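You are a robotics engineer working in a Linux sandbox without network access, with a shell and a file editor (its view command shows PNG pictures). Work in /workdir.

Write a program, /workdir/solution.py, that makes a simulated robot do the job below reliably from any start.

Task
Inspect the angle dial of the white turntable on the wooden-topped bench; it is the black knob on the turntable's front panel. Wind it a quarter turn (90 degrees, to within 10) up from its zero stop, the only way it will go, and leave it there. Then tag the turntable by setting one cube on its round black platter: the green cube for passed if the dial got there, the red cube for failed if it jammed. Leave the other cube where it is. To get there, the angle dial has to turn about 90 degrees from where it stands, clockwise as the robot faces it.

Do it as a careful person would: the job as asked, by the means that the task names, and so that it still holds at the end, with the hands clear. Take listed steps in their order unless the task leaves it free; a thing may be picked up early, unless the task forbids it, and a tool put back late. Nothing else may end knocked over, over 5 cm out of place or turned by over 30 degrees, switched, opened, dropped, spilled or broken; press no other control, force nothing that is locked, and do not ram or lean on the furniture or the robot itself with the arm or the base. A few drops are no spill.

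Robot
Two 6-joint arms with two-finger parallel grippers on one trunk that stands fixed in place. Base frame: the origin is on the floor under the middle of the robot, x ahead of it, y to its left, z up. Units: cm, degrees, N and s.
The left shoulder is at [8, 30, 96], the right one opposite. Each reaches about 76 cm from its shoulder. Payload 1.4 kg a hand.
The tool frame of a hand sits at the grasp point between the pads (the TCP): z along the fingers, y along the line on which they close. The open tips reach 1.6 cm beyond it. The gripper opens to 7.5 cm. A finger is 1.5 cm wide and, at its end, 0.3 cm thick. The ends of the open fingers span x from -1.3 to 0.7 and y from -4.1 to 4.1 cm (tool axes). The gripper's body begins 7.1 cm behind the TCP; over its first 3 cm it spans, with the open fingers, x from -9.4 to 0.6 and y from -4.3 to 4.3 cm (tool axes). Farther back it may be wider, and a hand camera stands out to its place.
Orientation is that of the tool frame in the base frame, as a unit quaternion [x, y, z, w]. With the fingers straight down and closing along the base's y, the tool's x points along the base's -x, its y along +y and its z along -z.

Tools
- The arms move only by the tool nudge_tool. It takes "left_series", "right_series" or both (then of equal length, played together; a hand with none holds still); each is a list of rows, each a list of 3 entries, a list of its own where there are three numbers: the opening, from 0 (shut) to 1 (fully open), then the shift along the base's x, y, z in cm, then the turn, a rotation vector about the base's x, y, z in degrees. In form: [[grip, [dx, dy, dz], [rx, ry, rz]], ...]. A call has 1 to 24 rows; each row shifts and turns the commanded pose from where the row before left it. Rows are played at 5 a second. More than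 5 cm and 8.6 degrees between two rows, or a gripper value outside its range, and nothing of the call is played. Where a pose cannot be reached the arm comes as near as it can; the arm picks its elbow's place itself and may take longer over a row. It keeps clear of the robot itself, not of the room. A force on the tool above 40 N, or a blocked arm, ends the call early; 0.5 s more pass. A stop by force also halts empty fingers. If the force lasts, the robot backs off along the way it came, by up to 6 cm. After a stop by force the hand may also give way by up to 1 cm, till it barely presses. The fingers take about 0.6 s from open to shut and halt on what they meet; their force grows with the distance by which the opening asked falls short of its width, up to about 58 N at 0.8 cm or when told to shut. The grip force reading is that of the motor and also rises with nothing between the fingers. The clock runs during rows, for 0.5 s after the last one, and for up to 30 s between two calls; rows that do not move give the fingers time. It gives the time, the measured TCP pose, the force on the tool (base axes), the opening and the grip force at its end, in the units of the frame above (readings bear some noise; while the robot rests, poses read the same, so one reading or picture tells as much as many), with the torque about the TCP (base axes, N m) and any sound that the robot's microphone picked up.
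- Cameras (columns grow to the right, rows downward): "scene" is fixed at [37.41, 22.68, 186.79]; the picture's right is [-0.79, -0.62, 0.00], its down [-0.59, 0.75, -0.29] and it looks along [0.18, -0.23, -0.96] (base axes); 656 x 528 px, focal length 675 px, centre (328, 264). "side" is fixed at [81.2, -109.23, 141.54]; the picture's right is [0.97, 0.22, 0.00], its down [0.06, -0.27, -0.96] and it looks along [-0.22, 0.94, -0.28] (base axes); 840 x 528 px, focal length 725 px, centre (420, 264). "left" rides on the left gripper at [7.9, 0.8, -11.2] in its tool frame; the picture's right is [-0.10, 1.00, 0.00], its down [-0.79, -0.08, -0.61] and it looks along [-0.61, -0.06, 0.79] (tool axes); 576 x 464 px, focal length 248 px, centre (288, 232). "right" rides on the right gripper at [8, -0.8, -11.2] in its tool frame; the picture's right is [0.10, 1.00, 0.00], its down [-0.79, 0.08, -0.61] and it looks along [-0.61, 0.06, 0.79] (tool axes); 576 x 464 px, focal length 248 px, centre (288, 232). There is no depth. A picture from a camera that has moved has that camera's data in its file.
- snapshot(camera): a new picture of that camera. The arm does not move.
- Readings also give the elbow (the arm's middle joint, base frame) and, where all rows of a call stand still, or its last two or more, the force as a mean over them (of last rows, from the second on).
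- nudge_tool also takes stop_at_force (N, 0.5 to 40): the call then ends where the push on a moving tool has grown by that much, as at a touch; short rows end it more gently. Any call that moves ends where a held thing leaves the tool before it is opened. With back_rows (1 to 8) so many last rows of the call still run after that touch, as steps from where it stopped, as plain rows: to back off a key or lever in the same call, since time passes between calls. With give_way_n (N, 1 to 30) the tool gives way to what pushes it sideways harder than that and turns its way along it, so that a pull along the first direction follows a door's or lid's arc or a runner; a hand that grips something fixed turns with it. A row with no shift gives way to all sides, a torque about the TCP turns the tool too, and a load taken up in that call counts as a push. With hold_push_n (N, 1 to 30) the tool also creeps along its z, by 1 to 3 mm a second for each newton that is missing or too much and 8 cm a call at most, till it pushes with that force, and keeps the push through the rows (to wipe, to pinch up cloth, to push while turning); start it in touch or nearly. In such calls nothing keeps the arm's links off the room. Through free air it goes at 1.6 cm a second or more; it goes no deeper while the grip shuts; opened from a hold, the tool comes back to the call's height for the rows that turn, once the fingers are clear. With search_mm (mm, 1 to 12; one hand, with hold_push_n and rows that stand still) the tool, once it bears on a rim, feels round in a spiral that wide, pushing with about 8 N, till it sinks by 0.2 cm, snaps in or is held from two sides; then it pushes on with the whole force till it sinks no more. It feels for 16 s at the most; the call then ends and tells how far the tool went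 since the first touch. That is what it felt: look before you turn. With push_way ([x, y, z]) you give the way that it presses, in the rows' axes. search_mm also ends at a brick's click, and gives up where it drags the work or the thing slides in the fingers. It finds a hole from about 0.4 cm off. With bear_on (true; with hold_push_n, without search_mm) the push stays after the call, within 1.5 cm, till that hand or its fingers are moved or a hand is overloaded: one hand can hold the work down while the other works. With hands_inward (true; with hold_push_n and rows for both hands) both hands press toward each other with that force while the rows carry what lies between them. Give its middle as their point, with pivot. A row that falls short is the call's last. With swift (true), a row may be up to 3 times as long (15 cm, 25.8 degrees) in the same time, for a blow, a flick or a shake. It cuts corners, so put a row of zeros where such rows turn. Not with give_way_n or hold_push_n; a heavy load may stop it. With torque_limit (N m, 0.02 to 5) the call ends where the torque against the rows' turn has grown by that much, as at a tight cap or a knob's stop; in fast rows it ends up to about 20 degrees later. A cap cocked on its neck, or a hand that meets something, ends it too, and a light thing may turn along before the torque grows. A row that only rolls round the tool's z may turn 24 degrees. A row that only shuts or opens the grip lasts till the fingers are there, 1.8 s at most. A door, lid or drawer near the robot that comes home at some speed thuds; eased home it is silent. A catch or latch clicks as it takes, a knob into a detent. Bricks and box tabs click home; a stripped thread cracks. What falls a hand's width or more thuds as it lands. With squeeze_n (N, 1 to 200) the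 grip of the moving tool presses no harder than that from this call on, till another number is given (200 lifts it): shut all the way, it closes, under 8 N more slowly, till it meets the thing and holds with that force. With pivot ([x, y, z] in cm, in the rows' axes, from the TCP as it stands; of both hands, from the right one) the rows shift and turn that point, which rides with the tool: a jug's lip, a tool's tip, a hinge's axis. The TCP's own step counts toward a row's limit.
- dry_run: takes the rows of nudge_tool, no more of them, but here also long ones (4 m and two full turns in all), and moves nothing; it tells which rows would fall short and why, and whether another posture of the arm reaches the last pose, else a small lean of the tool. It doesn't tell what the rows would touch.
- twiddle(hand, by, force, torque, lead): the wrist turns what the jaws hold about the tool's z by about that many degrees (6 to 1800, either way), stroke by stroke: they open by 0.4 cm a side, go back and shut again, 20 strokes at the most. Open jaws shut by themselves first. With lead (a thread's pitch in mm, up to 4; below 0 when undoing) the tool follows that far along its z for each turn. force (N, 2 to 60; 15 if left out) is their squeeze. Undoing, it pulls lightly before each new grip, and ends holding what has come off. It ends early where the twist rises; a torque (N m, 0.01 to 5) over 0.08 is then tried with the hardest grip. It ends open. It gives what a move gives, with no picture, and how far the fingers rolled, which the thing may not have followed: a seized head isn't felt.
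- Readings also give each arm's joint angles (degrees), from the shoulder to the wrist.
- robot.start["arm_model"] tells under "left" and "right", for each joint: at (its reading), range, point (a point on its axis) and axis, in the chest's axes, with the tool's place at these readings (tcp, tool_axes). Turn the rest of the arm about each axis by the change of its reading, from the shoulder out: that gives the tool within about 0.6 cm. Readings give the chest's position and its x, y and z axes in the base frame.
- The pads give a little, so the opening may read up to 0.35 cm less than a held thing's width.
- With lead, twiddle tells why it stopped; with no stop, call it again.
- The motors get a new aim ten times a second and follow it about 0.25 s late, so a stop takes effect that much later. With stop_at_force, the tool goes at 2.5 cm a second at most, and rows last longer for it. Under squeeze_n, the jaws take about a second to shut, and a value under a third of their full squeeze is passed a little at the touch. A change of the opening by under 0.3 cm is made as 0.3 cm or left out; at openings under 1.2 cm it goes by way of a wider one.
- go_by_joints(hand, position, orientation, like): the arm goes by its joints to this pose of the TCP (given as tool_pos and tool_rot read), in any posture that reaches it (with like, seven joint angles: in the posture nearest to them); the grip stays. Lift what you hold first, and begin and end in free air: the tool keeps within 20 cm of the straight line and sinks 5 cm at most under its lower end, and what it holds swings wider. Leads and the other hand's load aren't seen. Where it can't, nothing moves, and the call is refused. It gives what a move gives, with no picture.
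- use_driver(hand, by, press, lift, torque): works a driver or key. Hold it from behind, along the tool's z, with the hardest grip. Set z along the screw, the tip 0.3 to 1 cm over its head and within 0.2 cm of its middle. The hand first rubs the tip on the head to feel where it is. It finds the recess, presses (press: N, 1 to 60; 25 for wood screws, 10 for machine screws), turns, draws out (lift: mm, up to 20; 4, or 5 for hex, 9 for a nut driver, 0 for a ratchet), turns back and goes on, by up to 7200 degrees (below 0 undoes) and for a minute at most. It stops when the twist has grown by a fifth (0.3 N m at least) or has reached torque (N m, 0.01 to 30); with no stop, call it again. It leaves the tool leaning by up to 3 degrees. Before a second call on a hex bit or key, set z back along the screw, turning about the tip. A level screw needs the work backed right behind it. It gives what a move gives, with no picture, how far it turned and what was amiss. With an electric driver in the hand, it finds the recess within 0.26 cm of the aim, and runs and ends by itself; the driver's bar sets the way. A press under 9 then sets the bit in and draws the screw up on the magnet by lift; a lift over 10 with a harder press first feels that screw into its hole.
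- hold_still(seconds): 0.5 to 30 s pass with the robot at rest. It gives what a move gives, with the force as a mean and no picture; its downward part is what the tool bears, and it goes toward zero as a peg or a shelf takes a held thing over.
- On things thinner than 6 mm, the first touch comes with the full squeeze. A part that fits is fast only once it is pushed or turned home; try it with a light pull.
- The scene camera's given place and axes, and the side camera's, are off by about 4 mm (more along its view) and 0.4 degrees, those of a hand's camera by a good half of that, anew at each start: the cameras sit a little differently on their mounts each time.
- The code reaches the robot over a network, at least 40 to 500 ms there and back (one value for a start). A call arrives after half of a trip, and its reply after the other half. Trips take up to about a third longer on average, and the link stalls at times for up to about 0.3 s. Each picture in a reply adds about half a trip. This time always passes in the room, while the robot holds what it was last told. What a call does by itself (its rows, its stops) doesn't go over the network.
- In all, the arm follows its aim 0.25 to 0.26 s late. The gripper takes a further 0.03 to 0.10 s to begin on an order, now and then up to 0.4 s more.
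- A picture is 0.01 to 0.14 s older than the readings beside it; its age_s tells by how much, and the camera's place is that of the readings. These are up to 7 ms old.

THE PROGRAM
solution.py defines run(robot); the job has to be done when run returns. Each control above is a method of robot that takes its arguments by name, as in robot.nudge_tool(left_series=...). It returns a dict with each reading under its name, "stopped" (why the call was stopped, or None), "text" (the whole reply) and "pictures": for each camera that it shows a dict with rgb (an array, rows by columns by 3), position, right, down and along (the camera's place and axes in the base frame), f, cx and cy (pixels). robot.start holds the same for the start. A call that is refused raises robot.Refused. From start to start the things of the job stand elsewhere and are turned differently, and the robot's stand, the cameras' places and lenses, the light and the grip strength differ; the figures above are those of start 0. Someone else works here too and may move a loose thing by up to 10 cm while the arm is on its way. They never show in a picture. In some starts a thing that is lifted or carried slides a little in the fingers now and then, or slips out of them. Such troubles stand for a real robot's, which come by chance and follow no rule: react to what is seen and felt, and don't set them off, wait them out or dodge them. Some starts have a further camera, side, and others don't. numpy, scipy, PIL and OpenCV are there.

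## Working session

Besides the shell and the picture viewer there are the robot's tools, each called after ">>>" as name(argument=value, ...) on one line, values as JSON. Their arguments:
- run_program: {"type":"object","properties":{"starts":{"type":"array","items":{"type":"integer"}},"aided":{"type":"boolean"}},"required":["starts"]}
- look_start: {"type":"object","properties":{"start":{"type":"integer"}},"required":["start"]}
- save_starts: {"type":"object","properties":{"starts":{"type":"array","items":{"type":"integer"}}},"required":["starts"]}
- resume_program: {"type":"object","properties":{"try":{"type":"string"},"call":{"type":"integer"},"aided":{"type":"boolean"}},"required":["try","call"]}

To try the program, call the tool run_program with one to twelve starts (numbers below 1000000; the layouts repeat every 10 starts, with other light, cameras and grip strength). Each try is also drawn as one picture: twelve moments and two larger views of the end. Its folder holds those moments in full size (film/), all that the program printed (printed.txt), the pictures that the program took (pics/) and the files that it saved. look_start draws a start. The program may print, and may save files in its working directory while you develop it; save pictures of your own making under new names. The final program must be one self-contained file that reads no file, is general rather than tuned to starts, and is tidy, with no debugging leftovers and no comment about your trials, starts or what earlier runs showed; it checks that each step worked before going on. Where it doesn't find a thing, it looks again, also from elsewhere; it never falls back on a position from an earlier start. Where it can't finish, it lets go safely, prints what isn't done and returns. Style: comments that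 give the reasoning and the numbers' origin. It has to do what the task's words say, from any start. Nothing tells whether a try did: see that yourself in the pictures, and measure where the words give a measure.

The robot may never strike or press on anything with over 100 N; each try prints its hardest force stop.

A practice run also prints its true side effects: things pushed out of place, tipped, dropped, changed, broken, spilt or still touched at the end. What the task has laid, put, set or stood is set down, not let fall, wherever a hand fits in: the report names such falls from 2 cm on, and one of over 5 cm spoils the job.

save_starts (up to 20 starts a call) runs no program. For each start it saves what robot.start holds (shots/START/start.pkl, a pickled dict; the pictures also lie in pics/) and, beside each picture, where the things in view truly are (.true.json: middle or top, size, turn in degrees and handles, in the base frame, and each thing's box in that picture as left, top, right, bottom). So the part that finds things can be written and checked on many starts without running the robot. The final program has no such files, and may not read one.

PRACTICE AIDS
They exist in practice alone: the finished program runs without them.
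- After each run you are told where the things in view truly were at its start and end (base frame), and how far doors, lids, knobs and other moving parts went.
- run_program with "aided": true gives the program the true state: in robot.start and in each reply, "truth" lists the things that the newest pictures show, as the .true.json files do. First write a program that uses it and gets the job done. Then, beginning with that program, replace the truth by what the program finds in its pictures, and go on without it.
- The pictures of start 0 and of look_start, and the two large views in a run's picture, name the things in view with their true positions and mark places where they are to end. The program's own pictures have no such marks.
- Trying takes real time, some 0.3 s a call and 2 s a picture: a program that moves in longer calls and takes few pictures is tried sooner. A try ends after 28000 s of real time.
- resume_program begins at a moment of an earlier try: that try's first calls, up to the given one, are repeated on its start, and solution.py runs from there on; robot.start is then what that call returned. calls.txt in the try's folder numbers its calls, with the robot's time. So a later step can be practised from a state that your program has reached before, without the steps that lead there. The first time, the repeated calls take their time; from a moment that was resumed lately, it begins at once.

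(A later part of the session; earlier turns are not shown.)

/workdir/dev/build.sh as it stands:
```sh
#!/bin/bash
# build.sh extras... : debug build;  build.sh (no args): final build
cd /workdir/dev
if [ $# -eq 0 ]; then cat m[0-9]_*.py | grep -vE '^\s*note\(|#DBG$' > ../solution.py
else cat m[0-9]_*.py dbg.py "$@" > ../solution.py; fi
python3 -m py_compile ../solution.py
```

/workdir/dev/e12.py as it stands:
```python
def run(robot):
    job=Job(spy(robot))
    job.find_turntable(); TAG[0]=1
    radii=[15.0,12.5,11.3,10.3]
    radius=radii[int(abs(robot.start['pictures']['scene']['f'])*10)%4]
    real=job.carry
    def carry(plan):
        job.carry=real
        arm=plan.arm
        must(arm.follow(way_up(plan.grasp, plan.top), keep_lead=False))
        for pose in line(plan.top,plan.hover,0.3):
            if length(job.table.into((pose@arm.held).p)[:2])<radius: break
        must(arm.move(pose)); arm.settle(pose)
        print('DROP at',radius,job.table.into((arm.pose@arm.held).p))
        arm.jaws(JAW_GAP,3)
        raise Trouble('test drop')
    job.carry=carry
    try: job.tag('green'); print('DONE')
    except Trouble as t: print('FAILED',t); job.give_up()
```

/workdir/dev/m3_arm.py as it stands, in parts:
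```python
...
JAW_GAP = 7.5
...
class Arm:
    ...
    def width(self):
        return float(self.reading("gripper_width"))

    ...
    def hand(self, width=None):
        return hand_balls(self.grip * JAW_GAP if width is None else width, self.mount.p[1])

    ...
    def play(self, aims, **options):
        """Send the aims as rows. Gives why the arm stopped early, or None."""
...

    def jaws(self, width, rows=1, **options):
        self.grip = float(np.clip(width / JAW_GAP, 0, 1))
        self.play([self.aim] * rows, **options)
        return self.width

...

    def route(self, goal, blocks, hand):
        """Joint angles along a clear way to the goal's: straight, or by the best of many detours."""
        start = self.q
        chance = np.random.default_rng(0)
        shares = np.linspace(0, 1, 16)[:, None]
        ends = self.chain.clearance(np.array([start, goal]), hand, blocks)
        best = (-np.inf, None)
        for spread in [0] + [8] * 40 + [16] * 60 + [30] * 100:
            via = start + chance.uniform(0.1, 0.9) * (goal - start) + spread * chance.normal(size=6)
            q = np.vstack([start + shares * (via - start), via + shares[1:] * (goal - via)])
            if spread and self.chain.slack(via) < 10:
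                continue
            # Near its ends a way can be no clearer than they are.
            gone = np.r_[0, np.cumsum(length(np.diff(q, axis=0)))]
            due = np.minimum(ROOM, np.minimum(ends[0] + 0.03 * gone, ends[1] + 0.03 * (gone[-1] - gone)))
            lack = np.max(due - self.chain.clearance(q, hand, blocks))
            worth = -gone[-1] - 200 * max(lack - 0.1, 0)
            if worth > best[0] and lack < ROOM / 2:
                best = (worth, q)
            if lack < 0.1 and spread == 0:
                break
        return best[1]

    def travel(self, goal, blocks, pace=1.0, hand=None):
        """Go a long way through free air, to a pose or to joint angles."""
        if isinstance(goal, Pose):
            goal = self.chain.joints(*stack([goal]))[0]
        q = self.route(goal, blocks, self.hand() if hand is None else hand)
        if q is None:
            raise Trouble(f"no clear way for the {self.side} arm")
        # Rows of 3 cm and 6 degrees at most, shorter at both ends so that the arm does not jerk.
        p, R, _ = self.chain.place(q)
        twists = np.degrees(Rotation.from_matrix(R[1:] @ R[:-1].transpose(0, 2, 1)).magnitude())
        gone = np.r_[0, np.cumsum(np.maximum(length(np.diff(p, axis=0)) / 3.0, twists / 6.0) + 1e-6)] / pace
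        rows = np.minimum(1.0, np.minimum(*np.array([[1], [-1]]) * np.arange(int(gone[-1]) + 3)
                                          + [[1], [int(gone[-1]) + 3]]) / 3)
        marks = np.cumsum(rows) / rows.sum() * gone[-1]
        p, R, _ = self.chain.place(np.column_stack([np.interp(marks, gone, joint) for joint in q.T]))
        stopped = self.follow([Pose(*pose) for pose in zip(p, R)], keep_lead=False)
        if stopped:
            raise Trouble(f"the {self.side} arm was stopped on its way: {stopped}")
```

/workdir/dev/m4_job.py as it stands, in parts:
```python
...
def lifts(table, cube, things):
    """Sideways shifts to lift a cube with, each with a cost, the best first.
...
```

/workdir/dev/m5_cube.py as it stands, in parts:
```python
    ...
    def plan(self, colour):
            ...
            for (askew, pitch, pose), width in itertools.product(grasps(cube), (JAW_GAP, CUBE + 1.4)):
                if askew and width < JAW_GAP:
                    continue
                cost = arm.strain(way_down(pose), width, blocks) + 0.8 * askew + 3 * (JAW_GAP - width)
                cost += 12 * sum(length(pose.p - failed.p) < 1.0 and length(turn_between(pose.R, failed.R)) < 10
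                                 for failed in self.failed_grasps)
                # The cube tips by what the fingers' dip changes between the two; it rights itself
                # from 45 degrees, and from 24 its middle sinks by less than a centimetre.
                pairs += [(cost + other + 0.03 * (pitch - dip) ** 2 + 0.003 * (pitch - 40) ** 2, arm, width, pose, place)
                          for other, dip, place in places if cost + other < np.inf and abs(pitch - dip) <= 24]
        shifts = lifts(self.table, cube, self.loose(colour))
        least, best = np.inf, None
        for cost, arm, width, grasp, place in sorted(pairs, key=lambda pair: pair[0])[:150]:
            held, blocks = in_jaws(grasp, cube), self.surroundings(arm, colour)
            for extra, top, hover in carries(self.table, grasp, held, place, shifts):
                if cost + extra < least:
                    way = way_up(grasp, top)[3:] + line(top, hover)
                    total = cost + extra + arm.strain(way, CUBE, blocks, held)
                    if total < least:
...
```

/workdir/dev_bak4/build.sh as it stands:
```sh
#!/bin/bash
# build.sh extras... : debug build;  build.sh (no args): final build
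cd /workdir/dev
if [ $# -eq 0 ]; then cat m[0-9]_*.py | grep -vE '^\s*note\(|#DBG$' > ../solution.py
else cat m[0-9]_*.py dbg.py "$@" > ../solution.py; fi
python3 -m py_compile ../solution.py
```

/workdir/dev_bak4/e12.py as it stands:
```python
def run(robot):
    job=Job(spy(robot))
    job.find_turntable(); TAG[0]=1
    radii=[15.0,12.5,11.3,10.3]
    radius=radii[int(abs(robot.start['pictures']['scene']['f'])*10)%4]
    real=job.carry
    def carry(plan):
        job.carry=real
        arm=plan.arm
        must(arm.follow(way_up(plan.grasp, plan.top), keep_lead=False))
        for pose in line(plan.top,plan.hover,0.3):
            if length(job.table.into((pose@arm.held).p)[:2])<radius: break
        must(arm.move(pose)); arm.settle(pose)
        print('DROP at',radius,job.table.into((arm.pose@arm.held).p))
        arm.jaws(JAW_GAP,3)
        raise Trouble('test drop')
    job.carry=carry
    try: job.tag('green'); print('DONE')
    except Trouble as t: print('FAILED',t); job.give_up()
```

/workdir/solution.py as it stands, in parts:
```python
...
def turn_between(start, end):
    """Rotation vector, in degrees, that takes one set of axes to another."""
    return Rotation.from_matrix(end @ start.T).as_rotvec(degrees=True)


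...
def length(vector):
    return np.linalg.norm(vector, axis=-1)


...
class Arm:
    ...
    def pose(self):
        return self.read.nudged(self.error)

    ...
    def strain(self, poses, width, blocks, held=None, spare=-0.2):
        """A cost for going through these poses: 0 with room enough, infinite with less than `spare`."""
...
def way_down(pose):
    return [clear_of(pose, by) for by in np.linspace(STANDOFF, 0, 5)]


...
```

```bash
cd /workdir; python3 - <<'E'
p='dev/m3_arm.py'
s=open(p).read()
old=s[s.index("        rows = np.minimum(1.0, np.minimum(*np.array"):s.index("        marks = np.cumsum(rows)")]
new='''        ramp = (1 + np.arange(int(gone[-1]) + 3)) / 3
        rows = np.minimum(np.minimum(ramp, ramp[::-1]), 1.0)
'''
s=s.replace(old,new)
s=s.replace("def travel(self, goal, blocks, pace=1.0, hand=None):","def travel(self, goal, blocks):")
s=s.replace("q = self.route(goal, blocks, self.hand() if hand is None else hand)","q = self.route(goal, blocks)")
s=s.replace("twists / 6.0) + 1e-6)] / pace","twists / 6.0) + 1e-6)]")
s=s.replace("def route(self, goal, blocks, hand):","def route(self, goal, blocks):")
s=s.replace("        start = self.q\n","        start, hand = self.q, self.hand()\n")
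s=s.replace('''    def jaws(self, width, rows=1, **options):
        self.grip = float(np.clip(width / JAW_GAP, 0, 1))
        self.play([self.aim] * rows, **options)
''','''    def jaws(self, width, **options):
        """Open or shut to this width. Gives the width that the fingers got to."""
        self.grip = float(np.clip(width / JAW_GAP, 0, 1))
        self.play([self.aim], **options)
''')
open(p,'w').write(s)
p='dev/m5_cube.py'
s=open(p).read()
old=s[s.index("                pairs += [(cost + other"):s.index("        shifts = lifts(self.table")]
new='''                cost += 0.003 * (pitch - 40) ** 2
                pairs += [(cost + other + 0.03 * (pitch - dip) ** 2, arm, width, pose, place)
                          for other, dip, place in places if cost + other < np.inf and abs(pitch - dip) <= 24]
'''
s=s.replace(old,new)
open(p,'w').write(s)
E
grep -n "pace\|\.travel(\|\.jaws(\|\.route(" dev/m*.py; sed -n '/def plan(self/,/return best/p' dev/m5_cube.py
```

```text
dev/m1_vision.py:110:    angles = np.linspace(0, 2 * np.pi, count, endpoint=False)[:, None]
dev/m2_hand.py:14:    shares = np.linspace(0.08, 0.92, 12)[:, None]
dev/m3_arm.py:60:        for z in np.linspace(0, low, 6):
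dev/m3_arm.py:279:        shares = np.ones(len(poses)) if keep_lead else np.linspace(1, 0, len(poses) + 1)[1:]
dev/m3_arm.py:321:        shares = np.linspace(0, 1, 16)[:, None]
dev/m3_arm.py:344:        q = self.route(goal, blocks)
dev/m4_job.py:47:    return [clear_of(pose, by) for by in np.linspace(STANDOFF, 0, 5)]
dev/m4_job.py:154:        arm.travel(goal, self.blocks(arm) + loose + [cube_block(cube) for cube in self.cubes.values()])
dev/m4_job.py:158:        self.travel(arm, REST)
dev/m4_job.py:175:                    self.travel(arm, q)
dev/m4_job.py:199:                    self.travel(arm, near)
dev/m4_job.py:260:        held = abs(arm.jaws(0, squeeze_n=squeeze) - 2 * KNOB_RADIUS) < 0.4
dev/m4_job.py:263:            rolls = np.linspace(-by / 2, by / 2, 2 + int(abs(by) / 2.0))[1:]
dev/m4_job.py:266:        arm.jaws(KNOB_GAP)
dev/m4_job.py:272:        self.travel(arm, dial_pose(self.table, 0, 9, 30))
dev/m4_job.py:310:                arm.jaws(max(arm.width, KNOB_GAP))
dev/m5_cube.py:116:        self.travel(arm, clear_of(plan.grasp, STANDOFF))
dev/m5_cube.py:131:        width = arm.jaws(0, squeeze_n=CUBE_SQUEEZE)
dev/m5_cube.py:180:        arm.jaws(width)
dev/m5_cube.py:197:        arm.jaws(max(arm.width, plan.width))
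dev/m5_cube.py:227:                    arm.jaws(max(arm.width, KNOB_GAP))
    def plan(self, colour):
        """The easiest way to take the cube where it stands and set it on the platter, or None."""
        cube = self.cubes[colour]
        pairs = []
        for arm in self.arms:
            blocks = self.surroundings(arm, colour)
            places = [(arm.strain(way_down(pose), JAW_GAP, blocks) + 0.5 * off ** 2, pitch, pose)
                      for off, pitch, pose in placings(self.table, arm.chain.foot)]
            for (askew, pitch, pose), width in itertools.product(grasps(cube), (JAW_GAP, CUBE + 1.4)):
                if askew and width < JAW_GAP:
                    continue
                cost = arm.strain(way_down(pose), width, blocks) + 0.8 * askew + 3 * (JAW_GAP - width)
                cost += 12 * sum(length(pose.p - failed.p) < 1.0 and length(turn_between(pose.R, failed.R)) < 10
                                 for failed in self.failed_grasps)
                # The cube tips by what the fingers' dip changes between the two; it rights itself
                # from 45 degrees, and from 24 its middle sinks by less than a centimetre.
                cost += 0.003 * (pitch - 40) ** 2
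                pairs += [(cost + other + 0.03 * (pitch - dip) ** 2, arm, width, pose, place)
                          for other, dip, place in places if cost + other < np.inf and abs(pitch - dip) <= 24]
        shifts = lifts(self.table, cube, self.loose(colour))
        least, best = np.inf, None
        for cost, arm, width, grasp, place in sorted(pairs, key=lambda pair: pair[0])[:150]:
            held, blocks = in_jaws(grasp, cube), self.surroundings(arm, colour)
            for extra, top, hover in carries(self.table, grasp, held, place, shifts):
                if cost + extra < least:
                    way = way_up(grasp, top)[3:] + line(top, hover)
                    total = cost + extra + arm.strain(way, CUBE, blocks, held)
                    if total < least:
                        least, best = total, Plan(arm, colour, cube, width, grasp, top, hover, place)
        show_plan(self, best, least)  #DBG
        return best
```

```bash
cd /workdir; python3 - <<'E'
p='dev/m5_cube.py'
s=open(p).read()
old=s[s.index("                cost = arm.strain(way_down(pose), width, blocks)"):s.index("                pairs += [(cost + other")]
new='''                # Best are jaws that are square to the cube and wide open, fingers that dip by about
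                # 40 degrees, and a grasp that has not failed before.
                cost = arm.strain(way_down(pose), width, blocks)
                cost += 0.8 * askew + 3 * (JAW_GAP - width) + 0.003 * (pitch - 40) ** 2
                cost += 12 * sum(length(pose.p - failed.p) < 1.0 and length(turn_between(pose.R, failed.R)) < 10
                                 for failed in self.failed_grasps)
                # The cube tips by what the fingers' dip changes between the two; it rights itself
                # from 45 degrees, and from 24 its middle sinks by less than a centimetre.
'''
s=s.replace(old,new)
open(p,'w').write(s)
E
sed -i 's/arm.jaws(JAW_GAP,3)/arm.jaws(JAW_GAP)/' dev/e12.py
dev/build.sh; awk 'length>120{print FILENAME": "FNR": "length}' solution.py; md5sum solution.py
```

```text
acea5c898069acf7fa304fde432ee1f9  solution.py
```

>>> run_program(starts=[2000,2001,2002,2003,2004,2005,2006,2007,2008,2009])

```text
start 2000: the program ran to its end; ended at 110 s after 78 calls; force stops 0; side effects: none; picture: runs/031_start2000/film.png
truly, at the start (base frame, cm): angle dial middle [60.0, 13.8, 93.1], turned to -0.0 degrees (shut 0.0, open 120.0); cube middle [62.0, -11.1, 92.5], turned 20.0 degrees; turntable top top [74.8, 6.0, 98.3], turned -180.0 degrees; cube middle [58.8, -26.0, 92.5], turned -180.0 degrees; battery pack middle [59.6, -36.0, 94.0], turned -87.0 degrees; turntable start button middle [61.3, -2.7, 93.8], slid to -0.0 (shut 0.0, open 0.2); battery charger middle [77.8, -30.0, 92.1], turned -90.0 degrees; kitchen scale middle [72.8, -57.0, 90.9], turned -88.0 degrees; turntable platter middle [74.8, 6.0, 97.8], turned to 0.0 degrees (shut 0.0, open 360.0)
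truly, at the end (base frame, cm): angle dial middle [60.0, 13.8, 93.1], turned to 89.2 degrees (shut 0.0, open 120.0); cube middle [70.0, 4.1, 100.8], turned 15.0 degrees; turntable top top [74.8, 6.0, 98.3], turned -180.0 degrees; cube middle [58.8, -26.0, 92.5], turned -180.0 degrees; battery pack middle [59.6, -36.0, 94.0], turned -87.0 degrees
truly, parts that move: angle dial turns from 0 (shut) to 120 (open) degrees: -0 at the start, -0 to 89.2 on the way, 89.2 at the end; turntable start button slides from 0 (shut) to 2 (open) mm: -0 at the start, -0 to -0 on the way, -0 at the end; turntable platter turns from 0 (shut) to 360 (open) degrees: 0 at the start, 0 to 0 on the way, 0 at the end; left instrument bench drawer slides from 0 (shut) to 415 (open) mm: 0 at the start, 0 to 0 on the way, 0 at the end; zero button slides from 0 (shut) to 2 (open) mm: -0 at the start, -0 to -0 on the way, -0 at the end; force probe slides from 0 (shut) to 100 (open) mm: -0 at the start, -0 to -0 on the way, -0 at the end; force gauge switch turns from -18 (shut) to 18 (open) degrees: -18 at the start, -18 to -18 on the way, -18 at the end; press lever turns from 0 (shut) to 90 (open) degrees: -0 at the start, -0 to -0 on the way, -0 at the end
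The dial got to 89 degrees.
The green cube stands on the platter.

start 2001: the program ran to its end; ended at 112 s after 74 calls; force stops 0; side effects: none; picture: runs/031_start2001/film.png
truly, at the start (base frame, cm): angle dial middle [48.6, -36.2, 93.1], turned to -0.0 degrees (shut 0.0, open 120.0); cube middle [32.1, -62.2, 92.5], turned 111.0 degrees; turntable top top [53.6, -52.2, 98.3], turned 135.0 degrees; cube middle [19.7, -68.0, 92.5], turned 135.0 degrees; turntable start button middle [37.9, -48.8, 93.8], slid to -0.0 (shut 0.0, open 0.2); battery pack middle [13.2, -75.6, 94.0], turned -132.0 degrees; battery charger middle [30.3, -79.8, 92.1], turned -135.0 degrees; turntable platter middle [53.6, -52.2, 97.8], turned to 0.0 degrees (shut 0.0, open 360.0); left instrument bench drawer middle [47.6, -57.6, 77.7], slid to 0.0 (shut 0.0, open 41.5); kitchen scale middle [7.6, -95.3, 90.9], turned -133.0 degrees; battery charger cord middle [40.8, -89.9, 90.9]
truly, at the end (base frame, cm): angle dial middle [48.6, -36.2, 93.1], turned to 91.7 degrees (shut 0.0, open 120.0); cube middle [54.2, -52.9, 100.8], turned 155.0 degrees; turntable top top [53.6, -52.2, 98.3], turned 135.0 degrees; turntable start button middle [37.9, -48.8, 93.8], slid to -0.0 (shut 0.0, open 0.2); turntable platter middle [53.6, -52.2, 97.8], turned to -0.0 degrees (shut 0.0, open 360.0); cube middle [19.7, -68.0, 92.5], turned 135.0 degrees; left instrument bench drawer middle [47.6, -57.6, 77.7], slid to 0.0 (shut 0.0, open 41.5)
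truly, parts that move: angle dial turns from 0 (shut) to 120 (open) degrees: -0 at the start, -0 to 91.7 on the way, 91.7 at the end; turntable start button slides from 0 (shut) to 2 (open) mm: -0 at the start, -0 to -0 on the way, -0 at the end; turntable platter turns from 0 (shut) to 360 (open) degrees: 0 at the start, 0 to 0 on the way, -0 at the end; left instrument bench drawer slides from 0 (shut) to 415 (open) mm: 0 at the start, 0 to 0 on the way, 0 at the end; zero button slides from 0 (shut) to 2 (open) mm: -0 at the start, -0 to -0 on the way, -0 at the end; force probe slides from 0 (shut) to 100 (open) mm: -0 at the start, -0 to -0 on the way, -0 at the end; force gauge switch turns from -18 (shut) to 18 (open) degrees: -18 at the start, -18 to -18 on the way, -18 at the end; press lever turns from 0 (shut) to 90 (open) degrees: -0 at the start, -0 to -0 on the way, -0 at the end
The dial got to 91 degrees.
The green cube stands on the platter.

start 2002: the program ran to its end; ended at 105 s after 75 calls; force stops 0; side effects: none; picture: runs/031_start2002/film.png
truly, at the start (base frame, cm): angle dial middle [50.0, 8.8, 93.1], turned to -0.0 degrees (shut 0.0, open 120.0); cube middle [56.4, -17.9, 92.5], turned 159.0 degrees; turntable top top [64.8, 1.0, 98.3], turned -180.0 degrees; cube middle [52.0, -27.0, 92.5], turned -180.0 degrees; battery pack middle [52.8, -37.0, 94.0], turned -87.0 degrees; turntable start button middle [51.3, -7.7, 93.8], slid to -0.0 (shut 0.0, open 0.2); battery charger middle [67.8, -35.0, 92.1], turned -90.0 degrees; force probe middle [69.2, 35.0, 113.0], slid to -0.0 (shut 0.0, open 10.0); force gauge switch middle [62.8, 37.2, 119.6], turned to -18.0 degrees (shut -18.0, open 18.0); turntable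 platter middle [64.8, 1.0, 97.8], turned to 0.0 degrees (shut 0.0, open 360.0); left instrument bench drawer middle [64.4, -7.1, 77.7], slid to 0.0 (shut 0.0, open 41.5)
truly, at the end (base frame, cm): angle dial middle [50.0, 8.8, 93.1], turned to 88.8 degrees (shut 0.0, open 120.0); cube middle [62.5, -0.3, 100.8], turned 120.0 degrees; turntable top top [64.8, 1.0, 98.3], turned -180.0 degrees; cube middle [52.0, -27.0, 92.5], turned -180.0 degrees; battery pack middle [52.8, -37.0, 94.0], turned -87.0 degrees; turntable start button middle [51.3, -7.7, 93.8], slid to -0.0 (shut 0.0, open 0.2); force gauge switch middle [62.8, 37.2, 119.6], turned to -18.0 degrees (shut -18.0, open 18.0); zero button middle [63.8, 32.9, 119.9], slid to -0.0 (shut 0.0, open 0.2); battery charger middle [67.8, -35.0, 92.1], turned -90.0 degrees
truly, parts that move: angle dial turns from 0 (shut) to 120 (open) degrees: -0 at the start, -0 to 88.8 on the way, 88.8 at the end; turntable start button slides from 0 (shut) to 2 (open) mm: -0 at the start, -0 to -0 on the way, -0 at the end; force probe slides from 0 (shut) to 100 (open) mm: -0 at the start, -0 to -0 on the way, -0 at the end; force gauge switch turns from -18 (shut) to 18 (open) degrees: -18 at the start, -18 to -18 on the way, -18 at the end; turntable platter turns from 0 (shut) to 360 (open) degrees: 0 at the start, 0 to 0 on the way, 0 at the end; left instrument bench drawer slides from 0 (shut) to 415 (open) mm: 0 at the start, 0 to 0 on the way, 0 at the end; zero button slides from 0 (shut) to 2 (open) mm: -0 at the start, -0 to -0 on the way, -0 at the end; press lever turns from 0 (shut) to 90 (open) degrees: -0 at the start, -0 to -0 on the way, -0 at the end
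The dial got to 90 degrees.
The green cube stands on the platter.

start 2003: the program ran to its end; ended at 115 s after 73 calls; force stops 0; side effects: none; picture: runs/031_start2003/film.png
truly, at the start (base frame, cm): angle dial middle [60.0, 13.8, 93.1], turned to -0.0 degrees (shut 0.0, open 120.0); cube middle [62.3, -16.3, 92.5], turned 100.0 degrees; turntable top top [74.8, 6.0, 98.3], turned -180.0 degrees; cube middle [58.8, -26.0, 92.5], turned -180.0 degrees; battery pack middle [59.6, -36.0, 94.0], turned -87.0 degrees; turntable start button middle [61.3, -2.7, 93.8], slid to -0.0 (shut 0.0, open 0.2); battery charger middle [77.8, -30.0, 92.1], turned -90.0 degrees; kitchen scale tare button middle [64.4, -62.8, 91.9], slid to -0.0 (shut 0.0, open 0.2); kitchen scale middle [72.8, -57.0, 90.9], turned -88.0 degrees; turntable platter middle [74.8, 6.0, 97.8], turned to 0.0 degrees (shut 0.0, open 360.0)
truly, at the end (base frame, cm): angle dial middle [60.0, 13.8, 93.1], turned to 90.3 degrees (shut 0.0, open 120.0); cube middle [71.6, 6.7, 100.8], turned 85.0 degrees; turntable top top [74.8, 6.0, 98.3], turned 180.0 degrees; cube middle [58.8, -26.0, 92.5], turned -180.0 degrees; battery pack middle [59.6, -36.0, 94.0], turned -87.0 degrees
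truly, parts that move: angle dial turns from 0 (shut) to 120 (open) degrees: -0 at the start, -0 to 90.3 on the way, 90.3 at the end; turntable start button slides from 0 (shut) to 2 (open) mm: -0 at the start, -0 to -0 on the way, -0 at the end; kitchen scale tare button slides from 0 (shut) to 2 (open) mm: -0 at the start, -0 to -0 on the way, -0 at the end; turntable platter turns from 0 (shut) to 360 (open) degrees: 0 at the start, 0 to 0 on the way, -0 at the end; left instrument bench drawer slides from 0 (shut) to 415 (open) mm: 0 at the start, 0 to 0 on the way, 0 at the end; zero button slides from 0 (shut) to 2 (open) mm: -0 at the start, -0 to -0 on the way, -0 at the end; force probe slides from 0 (shut) to 100 (open) mm: -0 at the start, -0 to -0 on the way, -0 at the end; force gauge switch turns from -18 (shut) to 18 (open) degrees: -18 at the start, -18 to -18 on the way, -18 at the end
The dial got to 89 degrees.
The green cube stands on the platter.

start 2004: the program ran to its end; ended at 122 s after 76 calls; force stops 0; side effects: none; picture: runs/031_start2004/film.png
truly, at the start (base frame, cm): angle dial middle [50.0, 8.8, 93.1], turned to -0.0 degrees (shut 0.0, open 120.0); cube middle [56.4, -20.2, 92.5], turned 128.0 degrees; turntable top top [64.8, 1.0, 98.3], turned -180.0 degrees; cube middle [52.0, -27.7, 92.5], turned -180.0 degrees; battery pack middle [52.8, -37.7, 94.0], turned -87.0 degrees; turntable start button middle [51.3, -7.7, 93.8], slid to -0.0 (shut 0.0, open 0.2); battery charger middle [67.8, -35.0, 92.1], turned -90.0 degrees; force probe middle [69.2, 35.0, 113.0], slid to -0.0 (shut 0.0, open 10.0); force gauge switch middle [62.8, 37.2, 119.6], turned to -18.0 degrees (shut -18.0, open 18.0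); turntable platter middle [64.8, 1.0, 97.8], turned to 0.0 degrees (shut 0.0, open 360.0); zero button middle [63.8, 32.9, 119.9], slid to -0.0 (shut 0.0, open 0.2); left instrument bench drawer middle [64.4, -7.1, 77.7], slid to 0.0 (shut 0.0, open 41.5)
truly, at the end (base frame, cm): angle dial middle [50.0, 8.8, 93.1], turned to 90.3 degrees (shut 0.0, open 120.0); cube middle [63.7, -0.1, 100.8], turned 118.0 degrees; turntable top top [64.8, 1.0, 98.3], turned 180.0 degrees; cube middle [52.0, -27.7, 92.5], turned -180.0 degrees; battery pack middle [52.8, -37.7, 94.0], turned -87.0 degrees; turntable start button middle [51.3, -7.7, 93.8], slid to -0.0 (shut 0.0, open 0.2); force gauge switch middle [62.8, 37.2, 119.6], turned to -18.0 degrees (shut -18.0, open 18.0); battery charger middle [67.8, -35.0, 92.1], turned -90.0 degrees; zero button middle [63.8, 32.9, 119.9], slid to -0.0 (shut 0.0, open 0.2)
truly, parts that move: angle dial turns from 0 (shut) to 120 (open) degrees: -0 at the start, -0 to 90.3 on the way, 90.3 at the end; turntable start button slides from 0 (shut) to 2 (open) mm: -0 at the start, -0 to -0 on the way, -0 at the end; force probe slides from 0 (shut) to 100 (open) mm: -0 at the start, -0 to -0 on the way, -0 at the end; force gauge switch turns from -18 (shut) to 18 (open) degrees: -18 at the start, -18 to -18 on the way, -18 at the end; turntable platter turns from 0 (shut) to 360 (open) degrees: 0 at the start, 0 to 0 on the way, -0 at the end; zero button slides from 0 (shut) to 2 (open) mm: -0 at the start, -0 to -0 on the way, -0 at the end; left instrument bench drawer slides from 0 (shut) to 415 (open) mm: 0 at the start, 0 to 0 on the way, 0 at the end; press lever turns from 0 (shut) to 90 (open) degrees: -0 at the start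, -0 to -0 on the way, -0 at the end
The dial got to 90 degrees.
The green cube stands on the platter.

start 2005: the program ran to its end; ended at 162 s after 95 calls; force stops 0; side effects: none; picture: runs/031_start2005/film.png
truly, at the start (base frame, cm): angle dial middle [48.6, -29.1, 93.1], turned to -0.0 degrees (shut 0.0, open 120.0); cube middle [34.2, -54.0, 92.5], turned -82.0 degrees; turntable top top [53.6, -45.1, 98.3], turned 135.0 degrees; turntable start button middle [37.9, -41.7, 93.8], slid to -0.0 (shut 0.0, open 0.2); left instrument bench drawer middle [47.6, -50.6, 77.7], slid to 0.0 (shut 0.0, open 41.5); cube middle [19.4, -56.2, 92.5], turned 135.0 degrees; turntable platter middle [53.6, -45.1, 97.8], turned to 0.0 degrees (shut 0.0, open 360.0); battery pack middle [12.9, -63.9, 94.0], turned -132.0 degrees; battery charger middle [30.3, -72.7, 92.1], turned -135.0 degrees
truly, at the end (base frame, cm): angle dial middle [48.6, -29.1, 93.1], turned to 90.8 degrees (shut 0.0, open 120.0); cube middle [54.4, -45.5, 100.8], turned -18.0 degrees; turntable top top [53.6, -45.1, 98.3], turned 135.0 degrees; turntable start button middle [37.9, -41.7, 93.8], slid to -0.0 (shut 0.0, open 0.2); cube middle [19.4, -56.2, 92.5], turned 135.0 degrees; turntable platter middle [53.6, -45.1, 97.8], turned to -0.0 degrees (shut 0.0, open 360.0); battery pack middle [12.9, -63.9, 94.0], turned -132.0 degrees; left instrument bench drawer middle [47.6, -50.6, 77.7], slid to 0.0 (shut 0.0, open 41.5); battery charger middle [30.3, -72.7, 92.1], turned -135.0 degrees
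truly, parts that move: angle dial turns from 0 (shut) to 120 (open) degrees: -0 at the start, -0 to 90.8 on the way, 90.8 at the end; turntable start button slides from 0 (shut) to 2 (open) mm: -0 at the start, -0 to -0 on the way, -0 at the end; left instrument bench drawer slides from 0 (shut) to 415 (open) mm: 0 at the start, 0 to 0 on the way, 0 at the end; turntable platter turns from 0 (shut) to 360 (open) degrees: 0 at the start, 0 to 0 on the way, -0 at the end; zero button slides from 0 (shut) to 2 (open) mm: -0 at the start, -0 to -0 on the way, -0 at the end; force probe slides from 0 (shut) to 100 (open) mm: -0 at the start, -0 to -0 on the way, -0 at the end; force gauge switch turns from -18 (shut) to 18 (open) degrees: -18 at the start, -18 to -18 on the way, -18 at the end; press lever turns from 0 (shut) to 90 (open) degrees: -0 at the start, -0 to -0 on the way, -0 at the end
The dial got to 90 degrees.
Starting over with the cube, as the arm did not get through its move: stopped in row 9 (right hand): the held thing left the tool; the commanded pose is now the measured one.
The green cube stands on the platter.

start 2006: the program ran to its end; ended at 111 s after 82 calls; force stops 0; side effects: none; picture: runs/031_start2006/film.png
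truly, at the start (base frame, cm): angle dial middle [60.0, 3.8, 93.1], turned to -0.0 degrees (shut 0.0, open 120.0); cube middle [64.8, -26.1, 92.5], turned -20.0 degrees; turntable top top [74.8, -4.0, 98.3], turned -180.0 degrees; cube middle [62.0, -41.9, 92.5], turned -180.0 degrees; turntable start button middle [61.3, -12.7, 93.8], slid to -0.0 (shut 0.0, open 0.2); battery pack middle [62.8, -51.9, 94.0], turned -87.0 degrees; battery charger middle [77.8, -40.0, 92.1], turned -90.0 degrees; left instrument bench drawer middle [74.4, -12.1, 77.7], slid to 0.0 (shut 0.0, open 41.5); turntable platter middle [74.8, -4.0, 97.8], turned to 0.0 degrees (shut 0.0, open 360.0)
truly, at the end (base frame, cm): angle dial middle [60.0, 3.8, 93.1], turned to 89.9 degrees (shut 0.0, open 120.0); cube middle [72.1, -4.5, 100.8], turned 8.0 degrees; turntable top top [74.8, -4.0, 98.3], turned -180.0 degrees; cube middle [62.0, -41.9, 92.5], turned -180.0 degrees; turntable start button middle [61.3, -12.7, 93.8], slid to -0.0 (shut 0.0, open 0.2); battery pack middle [62.8, -51.9, 94.0], turned -87.0 degrees
truly, parts that move: angle dial turns from 0 (shut) to 120 (open) degrees: -0 at the start, -0 to 89.9 on the way, 89.9 at the end; turntable start button slides from 0 (shut) to 2 (open) mm: -0 at the start, -0 to -0 on the way, -0 at the end; left instrument bench drawer slides from 0 (shut) to 415 (open) mm: 0 at the start, 0 to 0 on the way, 0 at the end; turntable platter turns from 0 (shut) to 360 (open) degrees: 0 at the start, 0 to 0 on the way, 0 at the end; force probe slides from 0 (shut) to 100 (open) mm: -0 at the start, -0 to -0 on the way, -0 at the end; force gauge switch turns from -18 (shut) to 18 (open) degrees: -18 at the start, -18 to -18 on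 the way, -18 at the end; zero button slides from 0 (shut) to 2 (open) mm: -0 at the start, -0 to -0 on the way, -0 at the end; press lever turns from 0 (shut) to 90 (open) degrees: -0 at the start, -0 to -0 on the way, -0 at the end
The dial got to 90 degrees.
The green cube stands on the platter.

start 2007: the program ran to its end; ended at 106 s after 78 calls; force stops 0; side effects: none; picture: runs/031_start2007/film.png
truly, at the start (base frame, cm): angle dial middle [50.0, 13.8, 93.1], turned to -0.0 degrees (shut 0.0, open 120.0); cube middle [52.6, -16.3, 92.5], turned -102.0 degrees; turntable top top [64.8, 6.0, 98.3], turned -180.0 degrees; cube middle [48.2, -26.0, 92.5], turned -180.0 degrees; battery pack middle [49.0, -36.0, 94.0], turned -87.0 degrees; turntable start button middle [51.3, -2.7, 93.8], slid to -0.0 (shut 0.0, open 0.2); turntable platter middle [64.8, 6.0, 97.8], turned to 0.0 degrees (shut 0.0, open 360.0); battery charger middle [67.8, -30.0, 92.1], turned -90.0 degrees; force probe middle [69.2, 40.0, 113.0], slid to -0.0 (shut 0.0, open 10.0); zero button middle [63.8, 37.9, 119.9], slid to -0.0 (shut 0.0, open 0.2); force gauge switch middle [62.8, 42.2, 119.6], turned to -18.0 degrees (shut -18.0, open 18.0); kitchen scale middle [62.8, -57.0, 90.9], turned -88.0 degrees; left instrument bench drawer middle [64.4, -2.1, 77.7], slid to 0.0 (shut 0.0, open 41.5)
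truly, at the end (base frame, cm): angle dial middle [50.0, 13.8, 93.1], turned to 90.5 degrees (shut 0.0, open 120.0); cube middle [64.7, 5.9, 100.8], turned -99.0 degrees; turntable top top [64.8, 6.0, 98.3], turned 180.0 degrees; cube middle [48.2, -26.0, 92.5], turned -180.0 degrees; battery pack middle [49.0, -36.0, 94.0], turned -87.0 degrees; turntable start button middle [51.3, -2.7, 93.8], slid to -0.0 (shut 0.0, open 0.2); battery charger middle [67.8, -30.0, 92.1], turned -90.0 degrees; zero button middle [63.8, 37.9, 119.9], slid to -0.0 (shut 0.0, open 0.2); force gauge switch middle [62.8, 42.2, 119.6], turned to -18.0 degrees (shut -18.0, open 18.0)
truly, parts that move: angle dial turns from 0 (shut) to 120 (open) degrees: -0 at the start, -0 to 90.5 on the way, 90.5 at the end; turntable start button slides from 0 (shut) to 2 (open) mm: -0 at the start, -0 to -0 on the way, -0 at the end; turntable platter turns from 0 (shut) to 360 (open) degrees: 0 at the start, 0 to 0 on the way, -0 at the end; force probe slides from 0 (shut) to 100 (open) mm: -0 at the start, -0 to -0 on the way, -0 at the end; zero button slides from 0 (shut) to 2 (open) mm: -0 at the start, -0 to -0 on the way, -0 at the end; force gauge switch turns from -18 (shut) to 18 (open) degrees: -18 at the start, -18 to -18 on the way, -18 at the end; left instrument bench drawer slides from 0 (shut) to 415 (open) mm: 0 at the start, 0 to 0 on the way, 0 at the end; press lever turns from 0 (shut) to 90 (open) degrees: -0 at the start, -0 to -0 on the way, -0 at the end
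The dial got to 90 degrees.
The green cube stands on the platter.

start 2008: the program ran to its end; ended at 118 s after 76 calls; force stops 0; side effects: none; picture: runs/031_start2008/film.png
truly, at the start (base frame, cm): angle dial middle [60.0, 13.8, 93.1], turned to -0.0 degrees (shut 0.0, open 120.0); cube middle [62.2, -16.0, 92.5], turned 160.0 degrees; turntable top top [74.8, 6.0, 98.3], turned -180.0 degrees; cube middle [59.7, -26.0, 92.5], turned -180.0 degrees; battery pack middle [60.5, -36.0, 94.0], turned -87.0 degrees; turntable start button middle [61.3, -2.7, 93.8], slid to -0.0 (shut 0.0, open 0.2); battery charger middle [77.8, -30.0, 92.1], turned -90.0 degrees; kitchen scale tare button middle [64.4, -62.8, 91.9], slid to -0.0 (shut 0.0, open 0.2); kitchen scale middle [72.8, -57.0, 90.9], turned -88.0 degrees; turntable platter middle [74.8, 6.0, 97.8], turned to 0.0 degrees (shut 0.0, open 360.0)
truly, at the end (base frame, cm): angle dial middle [60.0, 13.8, 93.1], turned to 88.7 degrees (shut 0.0, open 120.0); cube middle [72.5, 7.4, 100.8], turned 172.0 degrees; turntable top top [74.8, 6.0, 98.3], turned 180.0 degrees; cube middle [59.7, -26.0, 92.5], turned -180.0 degrees; battery pack middle [60.5, -36.0, 94.0], turned -87.0 degrees
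truly, parts that move: angle dial turns from 0 (shut) to 120 (open) degrees: -0 at the start, -0 to 88.7 on the way, 88.7 at the end; turntable start button slides from 0 (shut) to 2 (open) mm: -0 at the start, -0 to -0 on the way, -0 at the end; kitchen scale tare button slides from 0 (shut) to 2 (open) mm: -0 at the start, -0 to -0 on the way, -0 at the end; turntable platter turns from 0 (shut) to 360 (open) degrees: 0 at the start, 0 to 0 on the way, -0 at the end; left instrument bench drawer slides from 0 (shut) to 415 (open) mm: 0 at the start, 0 to 0 on the way, 0 at the end; zero button slides from 0 (shut) to 2 (open) mm: -0 at the start, -0 to -0 on the way, -0 at the end; force probe slides from 0 (shut) to 100 (open) mm: -0 at the start, -0 to -0 on the way, -0 at the end; force gauge switch turns from -18 (shut) to 18 (open) degrees: -18 at the start, -18 to -18 on the way, -18 at the end
The dial got to 89 degrees.
The green cube stands on the platter.

start 2009: the program ran to its end; ended at 129 s after 94 calls; force stops 0; side effects: none; picture: runs/031_start2009/film.png
truly, at the start (base frame, cm): angle dial middle [60.0, 13.8, 93.1], turned to -0.0 degrees (shut 0.0, open 120.0); cube middle [64.1, -17.5, 92.5], turned 53.0 degrees; turntable top top [74.8, 6.0, 98.3], turned -180.0 degrees; cube middle [62.0, -28.5, 92.5], turned -180.0 degrees; battery pack middle [62.8, -38.5, 94.0], turned -87.0 degrees; turntable start button middle [61.3, -2.7, 93.8], slid to -0.0 (shut 0.0, open 0.2); battery charger middle [77.8, -30.0, 92.1], turned -90.0 degrees; kitchen scale tare button middle [64.4, -62.8, 91.9], slid to -0.0 (shut 0.0, open 0.2); kitchen scale middle [72.8, -57.0, 90.9], turned -88.0 degrees; turntable platter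 middle [74.8, 6.0, 97.8], turned to 0.0 degrees (shut 0.0, open 360.0)
truly, at the end (base frame, cm): angle dial middle [60.0, 13.8, 93.1], turned to 89.3 degrees (shut 0.0, open 120.0); cube middle [71.3, 4.4, 100.8], turned 120.0 degrees; turntable top top [74.8, 6.0, 98.3], turned -180.0 degrees; cube middle [62.0, -28.5, 92.5], turned -180.0 degrees; battery pack middle [62.8, -38.5, 94.0], turned -87.0 degrees
truly, parts that move: angle dial turns from 0 (shut) to 120 (open) degrees: -0 at the start, -0 to 89.3 on the way, 89.3 at the end; turntable start button slides from 0 (shut) to 2 (open) mm: -0 at the start, -0 to -0 on the way, -0 at the end; kitchen scale tare button slides from 0 (shut) to 2 (open) mm: -0 at the start, -0 to -0 on the way, -0 at the end; turntable platter turns from 0 (shut) to 360 (open) degrees: 0 at the start, 0 to 0 on the way, 0 at the end; left instrument bench drawer slides from 0 (shut) to 415 (open) mm: 0 at the start, 0 to 0 on the way, 0 at the end; force probe slides from 0 (shut) to 100 (open) mm: -0 at the start, -0 to -0 on the way, -0 at the end; force gauge switch turns from -18 (shut) to 18 (open) degrees: -18 at the start, -18 to -18 on the way, -18 at the end; zero button slides from 0 (shut) to 2 (open) mm: -0 at the start, -0 to -0 on the way, -0 at the end
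The dial got to 90 degrees.
Starting over with the cube, as the arm did not get through its move: stopped in row 4 (right hand): the held thing left the tool; the commanded pose is now the measured one.
The green cube stands on the platter.
```

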